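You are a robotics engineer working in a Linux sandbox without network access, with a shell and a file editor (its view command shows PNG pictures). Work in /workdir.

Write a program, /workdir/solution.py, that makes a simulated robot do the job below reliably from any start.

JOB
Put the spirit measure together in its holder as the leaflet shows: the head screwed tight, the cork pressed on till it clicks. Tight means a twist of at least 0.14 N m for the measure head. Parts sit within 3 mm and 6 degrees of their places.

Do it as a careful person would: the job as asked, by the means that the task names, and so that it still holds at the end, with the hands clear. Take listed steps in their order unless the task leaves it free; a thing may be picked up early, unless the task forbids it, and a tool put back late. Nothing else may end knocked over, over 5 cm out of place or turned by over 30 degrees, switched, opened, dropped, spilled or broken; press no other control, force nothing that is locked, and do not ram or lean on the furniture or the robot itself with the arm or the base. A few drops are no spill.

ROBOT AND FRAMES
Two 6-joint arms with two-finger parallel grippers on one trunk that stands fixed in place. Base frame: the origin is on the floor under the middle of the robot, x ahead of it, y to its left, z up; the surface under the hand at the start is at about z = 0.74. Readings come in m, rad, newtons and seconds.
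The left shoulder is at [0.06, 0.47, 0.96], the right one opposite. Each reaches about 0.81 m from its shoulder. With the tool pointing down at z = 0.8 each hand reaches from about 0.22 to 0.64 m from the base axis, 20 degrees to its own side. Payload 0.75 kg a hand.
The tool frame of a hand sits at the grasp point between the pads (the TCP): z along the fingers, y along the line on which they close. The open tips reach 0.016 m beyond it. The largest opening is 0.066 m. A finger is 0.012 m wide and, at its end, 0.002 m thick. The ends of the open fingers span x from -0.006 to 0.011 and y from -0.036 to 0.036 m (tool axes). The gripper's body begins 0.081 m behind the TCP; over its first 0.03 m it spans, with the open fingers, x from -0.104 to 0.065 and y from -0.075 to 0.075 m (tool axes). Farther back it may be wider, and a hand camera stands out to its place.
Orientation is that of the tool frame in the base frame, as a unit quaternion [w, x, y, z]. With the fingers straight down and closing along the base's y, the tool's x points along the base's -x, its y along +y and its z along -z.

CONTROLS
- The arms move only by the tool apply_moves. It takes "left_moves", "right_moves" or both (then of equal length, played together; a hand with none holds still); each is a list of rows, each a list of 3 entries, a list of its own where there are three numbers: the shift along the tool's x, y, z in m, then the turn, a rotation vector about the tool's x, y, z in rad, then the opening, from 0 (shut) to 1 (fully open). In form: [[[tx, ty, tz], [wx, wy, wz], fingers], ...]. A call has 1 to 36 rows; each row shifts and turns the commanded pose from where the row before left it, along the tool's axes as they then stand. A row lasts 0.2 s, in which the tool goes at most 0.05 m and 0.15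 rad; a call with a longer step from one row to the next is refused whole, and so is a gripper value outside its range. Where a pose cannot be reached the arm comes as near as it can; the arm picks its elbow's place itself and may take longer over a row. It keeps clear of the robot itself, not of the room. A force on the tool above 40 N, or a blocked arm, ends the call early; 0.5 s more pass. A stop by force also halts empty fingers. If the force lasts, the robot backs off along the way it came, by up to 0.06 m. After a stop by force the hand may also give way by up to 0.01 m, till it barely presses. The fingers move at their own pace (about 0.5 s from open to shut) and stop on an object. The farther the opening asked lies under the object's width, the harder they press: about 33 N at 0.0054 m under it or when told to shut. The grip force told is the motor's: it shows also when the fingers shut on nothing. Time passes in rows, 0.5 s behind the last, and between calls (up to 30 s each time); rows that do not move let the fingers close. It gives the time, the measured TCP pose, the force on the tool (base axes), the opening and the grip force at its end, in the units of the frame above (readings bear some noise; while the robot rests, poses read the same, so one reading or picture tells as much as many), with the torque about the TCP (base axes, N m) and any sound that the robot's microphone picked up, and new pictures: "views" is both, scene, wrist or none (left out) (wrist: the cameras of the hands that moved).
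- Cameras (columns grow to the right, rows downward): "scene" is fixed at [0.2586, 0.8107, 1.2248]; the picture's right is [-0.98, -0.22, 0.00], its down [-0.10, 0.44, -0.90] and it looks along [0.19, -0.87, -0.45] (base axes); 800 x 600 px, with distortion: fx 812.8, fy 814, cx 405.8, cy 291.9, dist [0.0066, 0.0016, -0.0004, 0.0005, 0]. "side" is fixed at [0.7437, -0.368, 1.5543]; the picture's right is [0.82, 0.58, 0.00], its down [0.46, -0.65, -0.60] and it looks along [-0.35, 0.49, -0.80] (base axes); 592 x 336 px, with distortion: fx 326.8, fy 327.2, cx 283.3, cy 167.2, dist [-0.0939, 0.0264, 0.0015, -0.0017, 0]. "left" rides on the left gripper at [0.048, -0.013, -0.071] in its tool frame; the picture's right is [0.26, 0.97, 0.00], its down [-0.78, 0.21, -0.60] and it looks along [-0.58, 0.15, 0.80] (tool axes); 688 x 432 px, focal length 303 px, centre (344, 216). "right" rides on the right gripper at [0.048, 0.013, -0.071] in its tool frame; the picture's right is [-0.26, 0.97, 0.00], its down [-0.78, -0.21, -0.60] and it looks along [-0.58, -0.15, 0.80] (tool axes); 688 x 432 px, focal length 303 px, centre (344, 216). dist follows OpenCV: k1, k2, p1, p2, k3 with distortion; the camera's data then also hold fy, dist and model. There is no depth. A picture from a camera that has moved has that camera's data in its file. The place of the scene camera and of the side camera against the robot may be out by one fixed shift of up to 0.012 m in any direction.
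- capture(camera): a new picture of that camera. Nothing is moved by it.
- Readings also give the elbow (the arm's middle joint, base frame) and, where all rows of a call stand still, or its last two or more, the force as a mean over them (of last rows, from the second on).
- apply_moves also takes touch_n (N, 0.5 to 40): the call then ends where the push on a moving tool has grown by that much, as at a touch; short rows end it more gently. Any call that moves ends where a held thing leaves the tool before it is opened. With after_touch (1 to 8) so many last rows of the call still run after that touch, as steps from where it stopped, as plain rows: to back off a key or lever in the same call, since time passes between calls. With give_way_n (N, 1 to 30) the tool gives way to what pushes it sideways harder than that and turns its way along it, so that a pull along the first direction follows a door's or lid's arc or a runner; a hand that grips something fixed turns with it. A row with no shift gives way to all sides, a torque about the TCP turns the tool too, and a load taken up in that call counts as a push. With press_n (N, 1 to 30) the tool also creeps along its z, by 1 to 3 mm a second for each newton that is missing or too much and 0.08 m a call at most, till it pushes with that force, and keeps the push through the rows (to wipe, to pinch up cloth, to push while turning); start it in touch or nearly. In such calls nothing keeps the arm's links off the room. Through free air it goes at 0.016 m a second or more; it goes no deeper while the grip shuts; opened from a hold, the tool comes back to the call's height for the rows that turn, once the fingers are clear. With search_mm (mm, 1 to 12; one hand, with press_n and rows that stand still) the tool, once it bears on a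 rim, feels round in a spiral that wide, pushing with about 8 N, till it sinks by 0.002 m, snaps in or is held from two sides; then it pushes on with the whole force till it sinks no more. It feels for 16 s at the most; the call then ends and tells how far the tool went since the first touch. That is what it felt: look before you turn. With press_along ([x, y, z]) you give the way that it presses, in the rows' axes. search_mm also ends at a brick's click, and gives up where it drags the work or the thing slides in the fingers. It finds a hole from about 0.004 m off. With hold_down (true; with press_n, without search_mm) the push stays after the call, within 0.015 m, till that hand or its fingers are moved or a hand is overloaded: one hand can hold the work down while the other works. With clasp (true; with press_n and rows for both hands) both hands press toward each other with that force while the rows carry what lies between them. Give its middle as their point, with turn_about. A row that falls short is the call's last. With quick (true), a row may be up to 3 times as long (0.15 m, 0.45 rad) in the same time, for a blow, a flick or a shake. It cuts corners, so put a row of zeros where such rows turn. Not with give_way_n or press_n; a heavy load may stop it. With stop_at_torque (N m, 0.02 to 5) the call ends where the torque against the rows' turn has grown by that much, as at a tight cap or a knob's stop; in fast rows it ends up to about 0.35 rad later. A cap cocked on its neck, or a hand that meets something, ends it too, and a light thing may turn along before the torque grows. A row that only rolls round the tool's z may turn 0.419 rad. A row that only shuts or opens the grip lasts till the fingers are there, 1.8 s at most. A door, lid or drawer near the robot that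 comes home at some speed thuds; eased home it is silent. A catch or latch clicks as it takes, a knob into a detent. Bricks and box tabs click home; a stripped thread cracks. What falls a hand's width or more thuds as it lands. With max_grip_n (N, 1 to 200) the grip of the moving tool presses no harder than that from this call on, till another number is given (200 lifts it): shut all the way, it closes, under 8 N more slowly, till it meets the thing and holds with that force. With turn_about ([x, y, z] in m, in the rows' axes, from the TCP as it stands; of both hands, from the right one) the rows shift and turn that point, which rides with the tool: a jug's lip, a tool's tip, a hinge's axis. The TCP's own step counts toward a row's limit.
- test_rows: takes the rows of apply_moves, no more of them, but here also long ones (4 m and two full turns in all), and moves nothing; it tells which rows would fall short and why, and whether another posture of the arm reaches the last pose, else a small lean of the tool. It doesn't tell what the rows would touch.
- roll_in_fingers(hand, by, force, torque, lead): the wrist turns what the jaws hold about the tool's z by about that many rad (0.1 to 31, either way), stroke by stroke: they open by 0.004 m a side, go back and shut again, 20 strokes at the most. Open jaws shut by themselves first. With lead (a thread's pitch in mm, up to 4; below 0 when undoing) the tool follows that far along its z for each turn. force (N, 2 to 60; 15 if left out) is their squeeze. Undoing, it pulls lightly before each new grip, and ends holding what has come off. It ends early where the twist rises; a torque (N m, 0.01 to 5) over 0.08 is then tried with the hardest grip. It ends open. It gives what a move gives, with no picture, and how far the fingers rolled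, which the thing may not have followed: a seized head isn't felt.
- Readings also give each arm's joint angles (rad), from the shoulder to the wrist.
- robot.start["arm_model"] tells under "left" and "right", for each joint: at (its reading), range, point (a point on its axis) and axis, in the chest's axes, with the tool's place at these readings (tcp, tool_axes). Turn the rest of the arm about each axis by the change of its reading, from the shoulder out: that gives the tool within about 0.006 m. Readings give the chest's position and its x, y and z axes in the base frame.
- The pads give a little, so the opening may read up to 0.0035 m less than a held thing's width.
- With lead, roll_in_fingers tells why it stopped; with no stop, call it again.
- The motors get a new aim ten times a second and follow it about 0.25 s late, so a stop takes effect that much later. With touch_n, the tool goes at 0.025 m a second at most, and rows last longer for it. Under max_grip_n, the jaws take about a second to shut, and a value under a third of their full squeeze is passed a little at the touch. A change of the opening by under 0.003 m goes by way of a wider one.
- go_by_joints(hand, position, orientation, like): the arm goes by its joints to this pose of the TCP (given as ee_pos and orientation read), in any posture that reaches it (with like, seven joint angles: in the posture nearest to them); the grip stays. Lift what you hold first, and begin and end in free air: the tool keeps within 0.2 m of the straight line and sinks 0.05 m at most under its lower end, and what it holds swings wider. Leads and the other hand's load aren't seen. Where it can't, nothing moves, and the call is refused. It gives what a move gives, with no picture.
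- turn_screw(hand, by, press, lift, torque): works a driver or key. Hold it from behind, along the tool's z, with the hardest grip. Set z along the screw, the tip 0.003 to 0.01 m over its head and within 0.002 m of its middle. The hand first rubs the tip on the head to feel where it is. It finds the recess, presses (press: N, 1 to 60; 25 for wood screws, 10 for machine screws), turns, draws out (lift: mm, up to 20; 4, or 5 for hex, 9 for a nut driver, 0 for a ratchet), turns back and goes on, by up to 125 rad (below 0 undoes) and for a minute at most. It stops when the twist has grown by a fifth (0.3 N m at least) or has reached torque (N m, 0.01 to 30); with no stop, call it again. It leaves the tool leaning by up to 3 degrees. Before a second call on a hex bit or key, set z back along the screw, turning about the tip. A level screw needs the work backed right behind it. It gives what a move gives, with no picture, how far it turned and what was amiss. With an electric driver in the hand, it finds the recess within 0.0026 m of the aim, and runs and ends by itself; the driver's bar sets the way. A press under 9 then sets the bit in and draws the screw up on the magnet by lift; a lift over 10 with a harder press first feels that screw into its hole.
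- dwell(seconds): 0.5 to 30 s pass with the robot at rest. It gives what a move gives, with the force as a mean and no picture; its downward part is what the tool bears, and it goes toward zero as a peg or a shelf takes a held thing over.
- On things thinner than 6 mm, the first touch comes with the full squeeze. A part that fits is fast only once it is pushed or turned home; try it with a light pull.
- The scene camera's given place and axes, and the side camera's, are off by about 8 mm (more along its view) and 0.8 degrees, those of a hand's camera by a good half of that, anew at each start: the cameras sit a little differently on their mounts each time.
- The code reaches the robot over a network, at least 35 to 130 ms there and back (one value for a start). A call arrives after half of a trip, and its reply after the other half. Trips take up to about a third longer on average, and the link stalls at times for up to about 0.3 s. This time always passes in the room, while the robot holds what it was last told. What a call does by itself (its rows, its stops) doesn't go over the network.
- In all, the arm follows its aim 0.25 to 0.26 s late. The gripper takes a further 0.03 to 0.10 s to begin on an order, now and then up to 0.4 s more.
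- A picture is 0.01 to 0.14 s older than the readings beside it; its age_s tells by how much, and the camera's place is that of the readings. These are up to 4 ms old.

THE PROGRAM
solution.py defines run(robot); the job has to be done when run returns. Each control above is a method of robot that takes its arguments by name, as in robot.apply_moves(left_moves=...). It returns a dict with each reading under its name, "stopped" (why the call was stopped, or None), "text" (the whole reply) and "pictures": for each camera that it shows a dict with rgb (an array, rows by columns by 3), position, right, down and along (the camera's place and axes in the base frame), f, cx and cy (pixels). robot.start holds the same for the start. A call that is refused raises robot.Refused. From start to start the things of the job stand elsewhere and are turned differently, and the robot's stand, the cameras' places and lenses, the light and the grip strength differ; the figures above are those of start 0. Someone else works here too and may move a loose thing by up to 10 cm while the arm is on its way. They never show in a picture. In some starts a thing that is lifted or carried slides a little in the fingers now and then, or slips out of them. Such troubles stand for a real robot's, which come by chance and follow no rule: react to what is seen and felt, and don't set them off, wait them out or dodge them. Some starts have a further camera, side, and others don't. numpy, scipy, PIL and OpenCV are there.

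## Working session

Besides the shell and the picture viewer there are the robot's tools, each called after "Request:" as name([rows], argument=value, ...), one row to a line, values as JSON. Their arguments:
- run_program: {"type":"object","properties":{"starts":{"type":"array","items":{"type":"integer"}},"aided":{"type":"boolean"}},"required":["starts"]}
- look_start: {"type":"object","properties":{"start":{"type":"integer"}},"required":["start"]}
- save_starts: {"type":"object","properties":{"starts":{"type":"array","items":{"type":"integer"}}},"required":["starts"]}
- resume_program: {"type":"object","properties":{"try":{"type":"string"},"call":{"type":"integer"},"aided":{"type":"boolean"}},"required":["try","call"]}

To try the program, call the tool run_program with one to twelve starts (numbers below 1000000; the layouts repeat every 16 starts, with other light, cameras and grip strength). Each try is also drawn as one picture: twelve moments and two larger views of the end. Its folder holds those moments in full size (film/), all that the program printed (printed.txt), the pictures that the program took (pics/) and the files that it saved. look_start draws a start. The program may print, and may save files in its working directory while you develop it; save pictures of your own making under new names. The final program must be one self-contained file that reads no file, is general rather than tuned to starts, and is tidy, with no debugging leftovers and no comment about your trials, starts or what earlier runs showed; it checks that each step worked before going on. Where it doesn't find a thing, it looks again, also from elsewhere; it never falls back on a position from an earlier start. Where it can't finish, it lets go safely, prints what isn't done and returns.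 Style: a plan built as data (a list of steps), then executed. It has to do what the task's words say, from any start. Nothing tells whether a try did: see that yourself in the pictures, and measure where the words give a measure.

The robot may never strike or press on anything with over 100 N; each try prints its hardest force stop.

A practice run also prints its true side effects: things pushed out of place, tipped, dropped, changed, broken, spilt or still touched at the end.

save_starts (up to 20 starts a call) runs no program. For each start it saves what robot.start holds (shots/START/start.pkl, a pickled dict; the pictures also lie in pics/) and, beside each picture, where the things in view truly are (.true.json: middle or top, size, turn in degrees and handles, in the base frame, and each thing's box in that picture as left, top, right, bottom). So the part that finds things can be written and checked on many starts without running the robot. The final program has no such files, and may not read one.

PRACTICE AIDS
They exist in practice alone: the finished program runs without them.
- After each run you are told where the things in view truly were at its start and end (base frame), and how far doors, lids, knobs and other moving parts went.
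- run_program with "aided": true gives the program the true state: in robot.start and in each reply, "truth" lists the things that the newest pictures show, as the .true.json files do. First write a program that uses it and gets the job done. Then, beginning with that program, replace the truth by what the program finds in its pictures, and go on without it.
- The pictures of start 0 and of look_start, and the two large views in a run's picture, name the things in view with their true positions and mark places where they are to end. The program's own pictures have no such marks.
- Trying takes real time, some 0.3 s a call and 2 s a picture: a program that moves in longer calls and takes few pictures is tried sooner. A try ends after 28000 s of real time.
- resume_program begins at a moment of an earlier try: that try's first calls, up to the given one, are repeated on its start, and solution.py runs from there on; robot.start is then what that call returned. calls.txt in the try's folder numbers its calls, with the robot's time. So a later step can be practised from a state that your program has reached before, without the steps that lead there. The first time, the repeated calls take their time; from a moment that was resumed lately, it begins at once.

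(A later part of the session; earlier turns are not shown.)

View /workdir/pics/a.png

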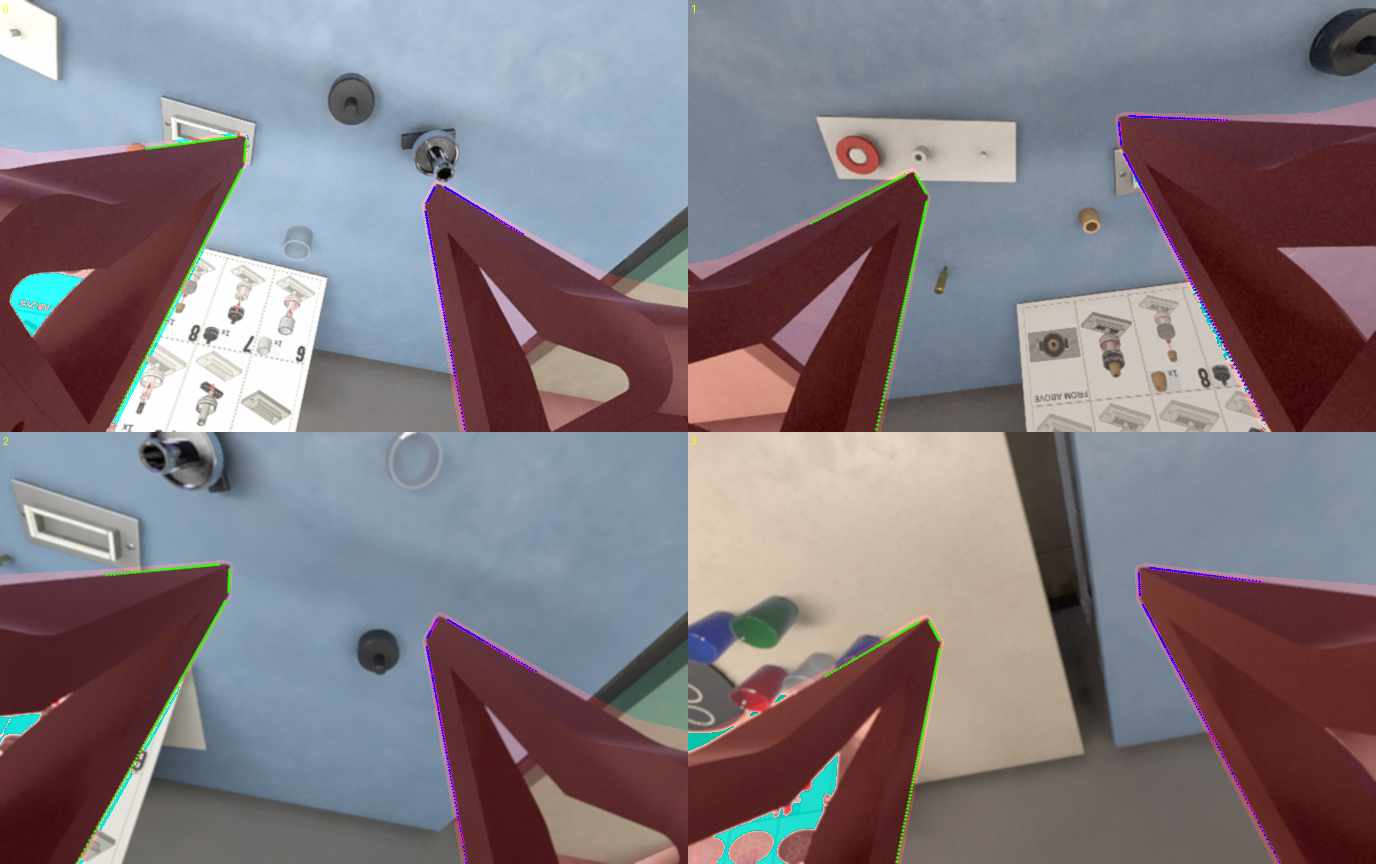

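```bash
cd /workdir && ls -la . src dev && cat build.py && cat src/00_head.py src/10_geometry.py src/20_arm.py
```

```text
.:
total 52
drwxr-xr-x  8 agent agent  4096 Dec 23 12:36 .
drwxr-xr-x 22 root  root   4096 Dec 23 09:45 ..
-rw-r--r--  1 agent agent   347 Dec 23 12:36 build.py
drwxr-xr-x  3 agent agent  4096 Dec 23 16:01 dev
drwxr-xr-x  2 agent agent  4096 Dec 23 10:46 pics
drwxr-xr-x 11 agent agent  4096 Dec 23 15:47 runs
drwxr-xr-x 18 agent agent  4096 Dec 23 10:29 shots
-rw-r--r--  1 agent agent 15128 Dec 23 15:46 solution.py
drwxr-xr-x  2 agent agent  4096 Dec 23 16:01 src
drwxr-xr-x  3 agent agent  4096 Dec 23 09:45 start0

dev:
total 53252
drwxr-xr-x 3 agent agent     4096 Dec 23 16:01 .
drwxr-xr-x 8 agent agent     4096 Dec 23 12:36 ..
drwxr-xr-x 2 agent agent     4096 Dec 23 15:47 __pycache__
-rw-r--r-- 1 agent agent     2627 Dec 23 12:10 arm0.py
-rw-r--r-- 1 agent agent     4642 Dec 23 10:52 ba.py
-rw-r--r-- 1 agent agent    68084 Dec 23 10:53 ba1.pkl
-rw-r--r-- 1 agent agent     1848 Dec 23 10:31 base.py
-rw-r--r-- 1 agent agent     1068 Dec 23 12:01 cal0.pkl
-rw-r--r-- 1 agent agent     1144 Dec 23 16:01 dv.py
-rw-r--r-- 1 agent agent     5375 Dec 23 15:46 exp1.py
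-rw-r--r-- 1 agent agent      960 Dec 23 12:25 fing1.py
-rw-r--r-- 1 agent agent     2036 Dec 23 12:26 fing2.py
-rw-r--r-- 1 agent agent     1090 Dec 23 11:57 fric.py
-rw-r--r-- 1 agent agent     1683 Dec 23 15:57 grip1.py
-rw-r--r-- 1 agent agent 54258642 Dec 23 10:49 hold1.pkl
-rw-r--r-- 1 agent agent     1757 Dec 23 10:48 hold1.py
-rw-r--r-- 1 agent agent     9884 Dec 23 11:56 hold2.pkl
-rw-r--r-- 1 agent agent     1080 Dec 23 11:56 hold2.py
-rw-r--r-- 1 agent agent     1432 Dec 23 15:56 ident.py
-rw-r--r-- 1 agent agent      307 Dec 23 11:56 kf.py
-rw-r--r-- 1 agent agent     1893 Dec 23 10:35 kin.py
-rw-r--r-- 1 agent agent      591 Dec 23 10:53 kinfit.pkl
-rw-r--r-- 1 agent agent     1933 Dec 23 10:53 kinfit.py
-rw-r--r-- 1 agent agent     1723 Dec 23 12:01 kinfit2.py
-rw-r--r-- 1 agent agent    26359 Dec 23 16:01 lib.py
-rw-r--r-- 1 agent agent     1274 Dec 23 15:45 mock.py
-rw-r--r-- 1 agent agent     1063 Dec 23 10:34 mont.py
-rw-r--r-- 1 agent agent      457 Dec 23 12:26 mount0.pkl
-rw-r--r-- 1 agent agent     1883 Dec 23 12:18 parts1.py
-rw-r--r-- 1 agent agent     1823 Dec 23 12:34 parts2.py
-rw-r--r-- 1 agent agent      553 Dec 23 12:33 plat.py
-rw-r--r-- 1 agent agent      927 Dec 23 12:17 plot.py
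-rw-r--r-- 1 agent agent     1299 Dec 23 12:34 pos0.pkl
-rw-r--r-- 1 agent agent     2496 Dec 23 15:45 rec.py
-rw-r--r-- 1 agent agent     1265 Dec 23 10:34 rect.py
-rw-r--r-- 1 agent agent     2183 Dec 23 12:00 regauge.py
-rw-r--r-- 1 agent agent      661 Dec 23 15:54 snaps.py
-rw-r--r-- 1 agent agent      924 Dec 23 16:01 t1.py
-rw-r--r-- 1 agent agent     7546 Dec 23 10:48 vis0.py
-rw-r--r-- 1 agent agent     1564 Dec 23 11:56 vote.py

src:
total 44
drwxr-xr-x 2 agent agent  4096 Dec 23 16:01 .
drwxr-xr-x 8 agent agent  4096 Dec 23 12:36 ..
-rw-r--r-- 1 agent agent   585 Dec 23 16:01 00_head.py
-rw-r--r-- 1 agent agent  2109 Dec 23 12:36 10_geometry.py
-rw-r--r-- 1 agent agent  6938 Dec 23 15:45 20_arm.py
-rw-r--r-- 1 agent agent 11720 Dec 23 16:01 30_vision.py
-rw-r--r-- 1 agent agent  4999 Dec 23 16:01 40_shapes.py
import glob,sys
parts=[open(f).read().strip('\n') for f in sorted(glob.glob('/workdir/src/*.py'))]
text='\n\n\n'.join(parts)+'\n'
open('/workdir/dev/lib.py','w').write(text)
if len(sys.argv)>1:
    if sys.argv[1]!='final': text+='\n\n'+open(sys.argv[1]).read()
    open('/workdir/solution.py','w').write(text)
print(len(text.split('\n')),'lines')
"""Assemble the spirit measure in its holder.

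The arms first calibrate themselves on the holder, which is screwed to the table.
Every part is found, gripped, lined up and checked by fitting its outline to pictures.
Lengths are in metres, except in the tables of shapes, which are in millimetres.
"""
import functools
import itertools
from dataclasses import dataclass, field

import cv2
import numpy as np
from scipy.spatial import cKDTree

MM = 1e-3
TABLE = 0.74
SIDES = ("left", "right")
UP = np.array([0.0, 0.0, 1.0])


class Trouble(Exception):
    """A step did not work out."""
# ---------------------------------------------------------------- geometry

def pose(rotation=None, position=(0, 0, 0)):
    out = np.eye(4)
    out[:3, 3] = position
    if rotation is not None:
        out[:3, :3] = rotation
    return out


def shifted(frame, by):
    return pose(frame[:3, :3], frame[:3, 3] + by)


def inverse(frame):
    return pose(frame[:3, :3].T, -frame[:3, :3].T @ frame[:3, 3])


def apply(frame, points):
    return points @ frame[:3, :3].T + frame[:3, 3]


def rotation(vector):
    return cv2.Rodrigues(np.array(vector, float))[0]


def rotation_vector(matrix):
    axis = np.array([matrix[2, 1] - matrix[1, 2], matrix[0, 2] - matrix[2, 0], matrix[1, 0] - matrix[0, 1]]) / 2
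    sine, cosine = norm(axis), (np.trace(matrix) - 1) / 2
    if sine < 1e-6:
        return axis if cosine > 0 else cv2.Rodrigues(matrix)[0].ravel()
    return axis * np.arctan2(sine, cosine) / sine


def twist(x):
    """The pose given by a shift x[:3] and a rotation vector x[3:6]."""
    return pose(rotation(x[3:6]), x[:3])


def between(a, b, share):
    turn = rotation(share * rotation_vector(a[:3, :3].T @ b[:3, :3]))
    return pose(a[:3, :3] @ turn, a[:3, 3] + share * (b[:3, 3] - a[:3, 3]))


def apart(a, b):
    """The distance and the angle between two poses."""
    return norm(a[:3, 3] - b[:3, 3]), norm(rotation_vector(a[:3, :3].T @ b[:3, :3]))


def about_y(angle):
    c, s = np.cos(angle), np.sin(angle)
    return np.array([[c, 0, s], [0, 1, 0], [-s, 0, c]])


def about_z(angle):
    c, s = np.cos(angle), np.sin(angle)
    return np.array([[c, -s, 0], [s, c, 0], [0, 0, 1]])


def pointing(heading, tilt):
    """The tool's orientation with level jaws, tilted from straight down toward a heading."""
    return about_z(heading) @ about_y(np.pi - tilt)


def norm(vector):
    return float(np.linalg.norm(vector))


def unit(vectors):
    return vectors / (np.linalg.norm(vectors, axis=-1, keepdims=True) + 1e-12)


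def wrap(angle, period=2 * np.pi):
    return (angle + period / 2) % period - period / 2


def bearing(vector):
    return float(np.arctan2(vector[1], vector[0]))
# ---------------------------------------------------------------- the arms

UPPER_ARM = np.array([0.05955, 0.0, 0.3])
FOREARM = 0.3
HAND = 0.1997
OPENING = 0.066
LOWEST = np.array([-2.0, -1.2, 0.62, -2.3, 0.3, -2.8])
HIGHEST = np.array([2.0, 1.14, 2.7, 2.3, 2.05, 2.8])
BACKLASH = np.array([2.0, 16.0, 6.5, 2.0, 3.0, 1.5]) * 1e-3
DROOP = np.array([0.0, -8.0, 0.0, 0.0, 0.0, 0.0]) * 1e-3


def links(q):
    """The elbow, the wrist and the tool's pose, from the shoulder, at the joint angles q."""
    upper = about_z(q[0]) @ about_y(q[1])
    fore = upper @ about_y(q[2])
    hand = fore @ about_z(q[3]) @ about_y(q[4]) @ about_z(q[5])
    elbow = upper @ UPPER_ARM
    wrist = elbow + fore[:, 2] * FOREARM
    return elbow, wrist, pose(hand, wrist + hand[:, 2] * HAND)


def forward(q):
    return links(q)[2]


def backward(tool):
    """The joint angles for a tool pose given from the shoulder; out of reach the elbow is straight."""
    wrist = tool[:3, 3] - tool[:3, 2] * HAND
    upper, crook = norm(UPPER_ARM), np.arctan2(UPPER_ARM[0], UPPER_ARM[2])
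    bend = np.arccos(np.clip((wrist @ wrist - upper ** 2 - FOREARM ** 2) / (2 * upper * FOREARM), -1, 1))
    lean = np.arctan2(norm(wrist[:2]), wrist[2]) - np.arctan2(FOREARM * np.sin(bend), upper + FOREARM * np.cos(bend))
    hand = (about_z(bearing(wrist)) @ about_y(lean + bend)).T @ tool[:3, :3]
    return np.array([bearing(wrist), lean - crook, bend + crook, bearing(hand[:, 2]),
                     np.arccos(np.clip(hand[2, 2], -1, 1)), np.arctan2(hand[2, 1], -hand[2, 0])])


def leeway(q):
    """How far, in radians, the joints are inside their comfortable range."""
    return float(min((q - LOWEST).min(), (HIGHEST - q).min()))


class Arm:
    """One arm: where its hand truly is, and moves that make up for the friction in its joints.

    `errors` holds the joints' offsets, the misplacement of the arm's foot and that of its camera.
    """

    def __init__(self, robot, side):
        self.robot, self.side = robot, side
        self.shoulder = np.add(robot.start["chest position"], robot.start["arm_model"][side]["point"][1])
        self.errors = np.zeros(18)
        self.read(robot.start)
        self.aim = self.reading.copy()
        self.bias = DROOP.copy()
        self.jaws = min(self.width, OPENING)
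        self.mount = inverse(shifted(self.reading, self.shoulder)) @ camera_pose(robot.start["pictures"][side])

    def read(self, reply):
        self.reply = reply
        angles = np.delete(reply[self.side + "_joint angles"], 2) * ([-1, 1, 1, -1, 1, -1] if self.side == "left" else 1)
        self.reading = pose(forward(angles)[:3, :3], reply[self.side + "_ee_pos"] - self.shoulder)
        self.q = backward(self.reading)
        self.width = reply[self.side + "_grip_width"]

    def tool_at(self, q, errors=None):
        errors = self.errors if errors is None else errors
        return shifted(twist(errors[6:12]) @ forward(q + errors[:6]), self.shoulder)

    def camera_in_tool(self, errors=None):
        return self.mount @ twist((self.errors if errors is None else errors)[12:])

    def joints_for(self, tool):
        return backward(inverse(twist(self.errors[6:12])) @ shifted(tool, -self.shoulder)) - self.errors[:6]

    @property
    def tool(self):
        return self.tool_at(self.q)

    def send(self, aims, jaws=None, free=True, **options):
        """Play commanded poses. In free air, what the joints then did refines their model."""
        self.jaws = self.jaws if jaws is None else float(np.clip(jaws, 0, OPENING))
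        rows, before = [], self.q
        for aim in aims:
            start = self.aim
            distance, angle = apart(start, aim)
            count = int(max(distance / 0.045, angle / 0.14)) + 1
            for k in range(1, count + 1):
                goal = aim if k == count else between(start, aim, k / count)
                step = inverse(self.aim) @ goal
                turn = rotation_vector(step[:3, :3]) * (angle > 1e-7)
                rows.append([step[:3, 3].tolist(), turn.tolist(), self.jaws / OPENING])
                self.aim = goal
        for k in range(0, len(rows), 36):
            self.read(self.robot.apply_moves(**{self.side + "_moves": rows[k:k + 36]}, **options))
            if self.reply["stopped"] or "out of reach" in self.reply["text"]:
                self.aim, self.bias = self.reading.copy(), DROOP.copy()
                return False
        if free:
            lead, moved = backward(self.aim) - self.q, self.q - before
            self.bias = np.clip(self.bias, lead - BACKLASH, lead + BACKLASH)
            steady = (np.abs(moved) > 0.004) & (np.sign(moved) == np.sign(lead - self.bias))
            self.bias[steady] = (lead - np.sign(moved) * BACKLASH)[steady]
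            self.bias = np.clip(self.bias, DROOP - 0.025, DROOP + 0.025)
        return True

    def follow(self, path, **options):
        """Go through joint angles, leading each joint by its friction."""
        aims, q, lead = [], self.q, backward(self.aim) - self.q
        for goal in path:
            lead = np.where(np.abs(goal - q) > 5e-4, self.bias + np.sign(goal - q) * BACKLASH, lead)
            aims.append(forward(goal + lead))
            q = goal
        return self.send(aims + aims[-1:], **options)

    def slide(self, goal, point=(0, 0, 0), step=0.006, beyond=0.0, **options):
        """Take a point of the tool straight to a goal, without turning the hand.

        `beyond` then pushes that much further down, against whatever is in the way.
        """
        point = np.asarray(point, float)
        start, aim, q, aims = apply(self.tool, point), self.aim, self.q, []
        count = int(norm(goal - start) / step) + 1
        for k in range(1, count + 1):
            for _ in range(30):
                free = backward(aim) - self.bias
                rest = np.clip(q, free - BACKLASH, free + BACKLASH)
                miss = start + (goal - start) * k / count - apply(self.tool_at(rest), point)
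                if norm(miss) < 0.1 * MM:
                    break
                aim = shifted(aim, 0.8 * miss)
            aims.append(aim)
            q = rest
        pushes = int(np.ceil(beyond / step))
        aims += [shifted(aim, -UP * beyond * (k + 1) / pushes) for k in range(pushes)]
        return self.send(aims + aims[-1:], **options)

    def settle(self, goal, point=(0, 0, 0), across=0.3 * MM, height=1.0 * MM):
        """Bring a point of the tool to rest at a goal in free air."""
        for _ in range(8):
            here = apply(self.tool, np.asarray(point, float))
            miss = goal - here
            if norm(miss[:2]) < across and abs(miss[2]) < height:
                return True
            if not self.slide(goal - UP * miss[2] * (abs(miss[2]) < height), point):
                return False
        return False

    def grip(self, jaws, force=200):
        self.send([self.aim] * 3, jaws=jaws, free=False, max_grip_n=force)
```

```bash
cd /workdir && cat src/30_vision.py src/40_shapes.py
```

```text
# ---------------------------------------------------------------- pictures and outlines

def camera_pose(shot):
    left, _, right = np.linalg.svd(np.array([shot["right"], shot["down"], shot["along"]]).T)
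    return pose(left @ right, shot["position"])


def sample(image, pixels, outside=0.0):
    """The image's values at an array of (column, row) places."""
    count = pixels.size // 2
    places = np.zeros((count // 256 + 1, 256, 2), np.float32)
    places.reshape(-1, 2)[:count] = np.clip(pixels.reshape(-1, 2), -99, 9999)
    values = cv2.remap(image, places, None, cv2.INTER_LINEAR, borderValue=(outside,) * 4)
    return values.reshape((-1,) + image.shape[2:])[:count].reshape(pixels.shape[:-1] + image.shape[2:])


def lattice(*axes):
    return np.stack(np.meshgrid(*axes, indexing="ij"), -1).reshape(-1, len(axes)).astype(float)


def span(reach, step):
    return np.arange(-round(reach / step), round(reach / step) + 1) * step


class Picture:
    """A picture, its camera's pose, and how near the robot itself comes at each pixel."""

    def __init__(self, shot):
        self.focal = np.array([shot["f"], shot.get("fy", shot["f"])])
        self.centre = np.array([shot["cx"], shot["cy"]]) - 0.5
        rgb = np.ascontiguousarray(shot["rgb"])
        if "dist" in shot:
            lens = np.vstack([np.c_[np.diag(self.focal), self.centre], UP])
            rgb = cv2.undistort(rgb, lens, np.array(shot["dist"], float))
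        self.image = cv2.GaussianBlur(rgb.astype(np.float32), (0, 0), 0.7)
        self.pose = camera_pose(shot)
        self.cover = np.full(rgb.shape[:2], 9.0, np.float32)
        self.arm = self.q = None

    def pixels(self, seen):
        """Pixels of points given in the camera's frame."""
        return seen[..., :2] / np.maximum(seen[..., 2:], 0.005) * self.focal + self.centre

    def shows(self, seen):
        return (seen[..., 2] > 0.02) & (sample(self.cover, self.pixels(seen), -999.0) > seen[..., 2])

    def hide_behind(self, hulls):
        for hull in hulls:
            seen = apply(inverse(self.pose), hull)
            if seen[:, 2].min() > 0.004:
                mask = np.zeros(self.cover.shape, np.uint8)
                corners = cv2.convexHull(np.clip(self.pixels(seen), -5000, 5000).astype(np.int32))
                cv2.fillConvexPoly(mask, corners, 1)
                cv2.polylines(mask, [corners], True, 1, 5)
                np.minimum(self.cover, seen[:, 2].min(), out=self.cover, where=mask > 0)

    def directions(self, blur):
        """At each pixel, the direction of the edges nearby as a doubled angle, shorter where there are none."""
        gx, gy = (cv2.Sobel(self.image, -1, *order, scale=1 / 8) for order in ((1, 0), (0, 1)))
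        doubled = np.dstack([(gx * gx - gy * gy).sum(2), 2 * (gx * gy).sum(2)])
        strength = np.hypot(doubled[..., 0], doubled[..., 1])[..., None]
        spread = cv2.GaussianBlur(np.dstack([doubled, strength]) / (strength + 40), (0, 0), blur)
        return spread[..., :2] / (spread[..., 2:] + 0.25)

    def edges(self, pixels, normals, reach):
        """How far along its normal each pixel is from the likeliest edge, and how clear that edge is."""
        along = span(reach + 2, 0.5)
        sideways = normals[:, ::-1] * [1, -1]
        strips = sample(self.image, pixels[:, None, None] + along[:, None, None] * normals[:, None, None]
                        + np.array([-1.5, 0, 1.5])[:, None] * sideways[:, None, None])
        across = np.linalg.norm((strips[:, 3:] - strips[:, :-3]).mean(2), axis=2) / 1.5
        skew = np.linalg.norm(strips[:, 2:-2, 2] - strips[:, 2:-2, 0], axis=2) / 3
        middle, places = across[:, 1:-1], along[2:-3] + 0.25
        peak = (middle >= across[:, :-2]) & (middle > across[:, 2:]) & (middle > 2 * skew[:, 1:])
        clarity = peak * middle ** 2 / (middle ** 2 + 16)
        best, rows = (clarity * np.exp(-0.5 * (places / (0.6 * reach)) ** 2)).argmax(1), np.arange(len(pixels))
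        a, b, c = (across[rows, best + k] for k in range(3))
        return places[best] + np.clip(0.25 * (a - c) / np.minimum(a - 2 * b + c, -1e-6), -0.5, 0.5), clarity[rows, best]


class Shape:
    """A thing's form in its own frame, given in millimetres.

    profile: (radius, height) round a turned part; rings (radius, height), sides (radius, height,
    radius, height) and lines: the edges that show; faces: parallelograms that hide;
    solids: (half length, half width, bottom, top) of boxes, or (radius, bottom, top) of cylinders.
    """

    def __init__(self, profile=(), rings=(), sides=(), lines=(), faces=(), solids=()):
        profile = np.reshape(profile, (-1, 2)) * MM
        self.cones = np.c_[profile[:-1], profile[1:]]
        self.rings = np.reshape(rings, (-1, 2)) * MM
        self.sides = np.reshape(sides, (-1, 4)) * MM
        self.lines = np.reshape(lines, (-1, 2, 3)) * MM
        faces = np.reshape(faces, (-1, 3, 3)) * MM
        u, v = faces[:, 1] - faces[:, 0], faces[:, 2] - faces[:, 0]
        self.corners, self.flatten = faces[:, 0], np.linalg.inv(np.stack([u, v, np.cross(u, v)], 1))
        self.solids = [np.multiply(solid, MM) for solid in solids]

    def outline(self, eye, spacing):
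        """Points and directions along all edges, hidden or not, for an eye in the thing's frame."""
        lines, facing, points, directions = list(self.lines), bearing(eye), [], []
        for r0, z0, r1, z1 in self.sides:
            cosine = (r0 + (r1 - r0) * (eye[2] - z0) / (z1 - z0)) / (norm(eye[:2]) + 1e-9)
            for sign in (-1, 1) if abs(cosine) < 1 else ():
                lines.append(np.array([[r0, 0, z0], [r1, 0, z1]]) @ about_z(facing + sign * np.arccos(cosine)).T)
        for a, b in lines:
            count = max(1, round(norm(b - a) / spacing))
            points.append(a + np.outer((np.arange(count) + 0.5) / count, b - a))
            directions.append(np.tile(unit(b - a), (count, 1)))
        for radius, z in self.rings:
            angles = facing + np.linspace(0, 2 * np.pi, max(8, int(2 * np.pi * radius / spacing)), endpoint=False)
            points.append(np.c_[radius * np.cos(angles), radius * np.sin(angles), np.full(len(angles), z)])
            directions.append(np.c_[-np.sin(angles), np.cos(angles), 0 * angles])
        return np.vstack(points), np.vstack(directions)

    def hides(self, points, eye):
        """Which points the thing hides from the eye."""
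        rays, hidden = eye - points, np.zeros(len(points), bool)
        least = 0.6 * MM / np.linalg.norm(rays, axis=1)
        with np.errstate(all="ignore"):
            r0, z0, r1, z1 = self.cones.T[..., None]
            z1 = z1 + 2e-5 * (z1 == z0)
            slope = (r1 - r0) / (z1 - z0)
            radius = r0 + slope * (points[:, 2] - z0)
            a = (rays[:, :2] ** 2).sum(1) - (slope * rays[:, 2]) ** 2
            b = (points[:, :2] * rays[:, :2]).sum(1) - radius * slope * rays[:, 2]
            root = np.sqrt(b * b - a * ((points[:, :2] ** 2).sum(1) - radius ** 2))
            for t in ((-b - root) / a, (root - b) / a):
                share = (points[:, 2] + t * rays[:, 2] - z0) / (z1 - z0)
                hidden |= ((t > least) & (t < 1) & (share > 0) & (share < 1)).any(0)
            start, way = (points - self.corners[:, None]) @ self.flatten, rays @ self.flatten
            t = -start[..., 2] / way[..., 2]
            hit = start[..., :2] + t[..., None] * way[..., :2]
            return hidden | ((t > least) & (t < 1) & (np.abs(hit - 0.5) < 0.5).all(2)).any(0)

    def distance(self, points):
        """How far points in the thing's frame are from it."""
        nearest = np.full(len(points), 9.0)
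        for *half, bottom, top in self.solids:
            level = np.abs(points[:, :2]) if len(half) == 2 else np.hypot(points[:, :1], points[:, 1:2])
            out = np.c_[level - half, np.maximum(bottom - points[:, 2], points[:, 2] - top)]
            nearest = np.minimum(nearest, np.linalg.norm(np.maximum(out, 0), axis=1) + np.minimum(out.max(1), 0))
        return nearest

    def cloud(self):
        """Points that fill the thing."""
        clouds = []
        for *half, bottom, top in self.solids:
            level = (lattice(np.linspace(-1, 1, 7), [-1, 1]) * half if len(half) == 2 else
                     np.array([about_z(angle)[:2, 0] for angle in np.arange(12) * np.pi / 6]) * half)
            clouds += [np.c_[level, np.full(len(level), z)] for z in np.linspace(bottom, top, 3)]
        return np.vstack(clouds)


class Sight:
    """A shape as one picture should show it; `frame` and the frames of `others` are in the camera's."""

    def __init__(self, picture, shape, frame, others=()):
        self.picture, self.shape, self.frame, self.others = picture, shape, frame, others

    def trace(self, spacing=4):
        """Find the visible points of the outline, their pixels and their normals."""
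        eye = inverse(self.frame)[:3, 3]
        points, directions = self.shape.outline(eye, spacing * norm(eye) / self.picture.focal[0])
        seen = apply(self.frame, points)
        keep = self.picture.shows(seen) & ~self.shape.hides(points, eye)
        for shape, frame in self.others:
            keep[keep] = ~shape.hides(apply(inverse(frame), seen[keep]), inverse(frame)[:3, 3])
        self.points, self.seen = points[keep], seen[keep]
        self.pixels = self.picture.pixels(self.seen)
        ahead = self.picture.pixels(apply(self.frame, self.points + 1e-4 * directions[keep]))
        self.normals = unit(ahead - self.pixels)[:, ::-1] * [-1, 1]
        return self

    def match(self, shifts, directions):
        """The outline's agreement with the edges, summed over its points, for many shifts in the camera's frame."""
        x, y = self.normals.T
        doubled = np.c_[x * x - y * y, 2 * x * y].astype(np.float32).ravel()
        seen, scores = self.seen.astype(np.float32), []
        for batch in np.array_split(shifts.astype(np.float32), len(shifts) * len(seen) // 200000 + 1):
            scores.append(sample(directions, self.picture.pixels(batch[:, None] + seen)).reshape(len(batch), -1) @ doubled)
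        return np.concatenate(scores)


def fit(sights, sigma, reaches, start=None):
    """Find the x, near zero within sigma, for which the outlines sights(x) lie on the pictures' edges.

    Gives x, its information matrix, and for each sight the points on an edge and the points in view.
    """
    prior = np.diag(1 / np.square(sigma))
    x = np.zeros(len(prior)) if start is None else np.array(start, float)
    for reach in reaches:
        nudged, rows = [sights(x + 1e-6 * axis) for axis in np.eye(len(x))], []
        for k, sight in enumerate(sights(x)):
            picture = sight.trace().picture
            moves = np.array([picture.pixels(apply(other[k].frame, sight.points)) for other in nudged]) - sight.pixels
            rows.append(((moves * sight.normals).sum(2).T / 1e-6, *picture.edges(sight.pixels, sight.normals, reach)))
        slopes, offsets, clarity = (np.concatenate(column) for column in zip(*rows))
        step, scale = np.zeros(len(x)), max(0.5, reach / 4)
        for _ in range(4):
            weights = clarity / (scale ** 2 + (offsets - slopes @ step) ** 2) / 4
            information = slopes.T @ (slopes * weights[:, None]) + prior
            step = np.linalg.solve(information, slopes.T @ (weights * offsets) - prior @ x)
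        x = x + step
    tally = np.array([((clear * (np.abs(off - slope @ step) < 0.9)).sum(), len(off)) for slope, off, clear in rows])
    return x, information, tally


def share(tally):
    """The part of an outline that lies on edges; few points in view count for little."""
    hits, points = np.reshape(tally, (-1, 2)).sum(0)
    return hits / (points + 8)
# ---------------------------------------------------------------- what things look like

def rectangle(a, b, z):
    corners = [(-a, -b, z), (a, -b, z), (a, b, z), (-a, b, z)]
    return list(zip(corners, corners[1:] + corners[:1]))


def block_lines(a, b, bottom, top):
    return rectangle(a, b, bottom) + rectangle(a, b, top) + [(p, p[:2] + (top,)) for p, _ in rectangle(a, b, bottom)]


def walls(a, b, bottom, top):
    return [(p, q, p[:2] + (top,)) for p, q in rectangle(a, b, bottom)]


def lid(a, b, z):
    return [((-a, -b, z), (a, -b, z), (-a, b, z))]


def finger_edges(sign):
    lines = [((7.5, 0, 17.1), (-0.5, 0, 17.1)), ((-2.1, 0.1, 15.1), (-26, 6.8, -50)), ((8.6, 2.6, 16), (14.3, 15, -12.5))]
    return Shape(lines=np.multiply(lines, [1, sign, 1]))


FINGER_EDGES = {sign: finger_edges(sign) for sign in (-1, 1)}
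FINGER_SECTIONS = [(17, -1.5, 8.5, 0, 2.2), (2, -7, 11.5, 1.5, 8.7), (-14, -13, 15, 3, 15.7), (-30, -19, 19, 4.5, 23),
                   (-41, -23, 27, 5.5, 29), (-54, -28, 29, 7, 33), (-70, -32, 22, 9, 35)]
HAND_BOXES = [((-33, 23), (-75, 75), (-101, -69)), ((-108, -30), (-23, 23), (-142, -102)),
              ((-36, 30), (-28, 28), (-215, -101))]

SHAPES = {
    "holder": Shape(
        lines=rectangle(28.7, 53.7, 7.6) + block_lines(14.5, 37.5, 8, 20) + rectangle(9.5, 32.5, 18) + rectangle(9.5, 32.5, 8),
        faces=lid(28.7, 53.7, 7.6) + walls(14.5, 37.5, 8, 20) + walls(11.5, 34.5, 8, 20) + walls(9.5, 32.5, 8, 18),
        solids=[(29, 54, 0, 9), (14.5, 37.5, 0, 20)]),
    "board": Shape(
        lines=rectangle(99.7, 34.7, 7.7), faces=lid(99.7, 34.7, 7.7), solids=[(100, 35, 0, 8), (8, 0, 22)]),
    "body": Shape(
        profile=[(5.8, 10), (5.8, 24), (24, 40), (24, 56), (21.7, 56), (21.7, 46), (9, 46), (9, 94), (7, 94), (7, 46)],
        rings=[(24, 40), (24, 56), (21.7, 56), (9, 94), (7, 94)], sides=[(24, 40, 24, 56), (9, 56, 9, 94)],
        lines=block_lines(9, 32, 0, 10), faces=lid(9, 32, 10) + walls(9, 32, 0, 10),
        solids=[(9, 32, 0, 10), (24, 26, 56), (9, 0, 94)]),
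    "spring": Shape(
        rings=[(5.6, 0.3), (5.6, 21.7)], sides=[(5.5, 0, 5.5, 22)], solids=[(5.8, 0, 22)]),
    "plunger": Shape(
        profile=[(0, 0), (2.6, 0), (2.6, 12), (5.8, 14), (5.8, 46), (0, 46)],
        rings=[(2.6, 0), (5.8, 14), (5.6, 45.7)], sides=[(2.6, 0, 2.6, 12), (5.8, 14, 5.8, 45.5)],
        solids=[(2.6, 0, 13), (5.8, 13, 46)]),
    "seal": Shape(
        profile=[(9.8, 0), (21, 0), (21, 5), (9.8, 5), (9.8, 0)],
        rings=[(21, 0), (21, 5), (9.8, 5)], sides=[(21, 0, 21, 5)], solids=[(21, 0, 5)]),
    "chamber": Shape(
        rings=[(21, 0), (21, 36), (18, 36)], sides=[(21, 0, 21, 36)], solids=[(21, 0, 36)]),
    "head": Shape(
        profile=[(0, 0), (24.4, 0), (25.3, 6), (25.3, 22), (25, 25), (23, 27), (6.8, 27), (6.8, 50), (5.6, 51), (0, 51)],
        rings=[(24.4, 0), (25, 25), (23, 27), (6.8, 50)], sides=[(25.3, 6, 25.3, 22), (6.8, 27, 6.8, 50)],
        solids=[(25.5, 0, 27), (7, 0, 51)]),
    "cork": Shape(
        profile=[(7.2, 0), (12.5, 0), (12.5, 9), (10, 24), (7.2, 24), (7.2, 0)],
        rings=[(12.5, 0), (10, 24), (7.2, 24)], sides=[(12.5, 0, 12.5, 9), (12.5, 9, 10, 24)], solids=[(12.5, 0, 24)]),
}


def hand_hulls(side, jaws):
    """The hand as convex pieces, each given by eight corners in the tool's frame."""
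    rims = [lattice(section[1:3], np.add(section[3:], jaws / MM / 2), section[:1]) for section in FINGER_SECTIONS]
    fingers = [np.vstack(pair) * [1, sign, 1] for sign in (-1, 1) for pair in zip(rims, rims[1:])]
    camera = ((38, 66), (-29, -1) if side == "left" else (1, 29), (-98, -67))
    boxes = [np.vstack([lattice(x, y, [end]) for end in z]) for x, y, z in HAND_BOXES + [camera]]
    return np.array(fingers + boxes) * MM


def fill(hull, spacing):
    """Points on the surface of a convex piece."""
    cube = hull.reshape(2, 2, 2, 3)
    lengths = [np.linalg.norm(np.diff(cube, axis=k), axis=-1).max() for k in range(3)]
    steps = lattice(*[np.linspace(0, 1, int(length / spacing) + 2) for length in lengths])
    steps = steps[(steps % 1 == 0).any(1)]
    a, b, c = np.stack([1 - steps, steps], -1).transpose(1, 0, 2)
    return np.einsum("ni,nj,nk,ijkd->nd", a, b, c, cube)


@functools.lru_cache(maxsize=None)
def hand_cloud(side, jaws_mm):
    hulls = hand_hulls(side, jaws_mm * MM)
    return np.vstack([fill(hull, 0.024 if hull[:, 2].max() < -0.1 else 0.013) for hull in hulls])


def limb_hulls(arm, q):
    """The upper arm and the forearm as convex pieces in the room."""
    elbow, wrist, _ = links(q + arm.errors[:6])
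    sideways, hulls = about_z(q[0] + arm.errors[0])[:, 1], []
    for a, b in ((0 * elbow, elbow), (elbow, wrist)):
        rim = lattice([-0.035, 0.035], [-0.04, 0.04]) @ np.array([np.cross(sideways, unit(b - a)), sideways])
        ends = [rim + a + (b - a) * k / 3 for k in range(4)]
        hulls += [np.vstack(pair) for pair in zip(ends, ends[1:])]
    return apply(shifted(twist(arm.errors[6:12]), arm.shoulder), np.array(hulls))
```

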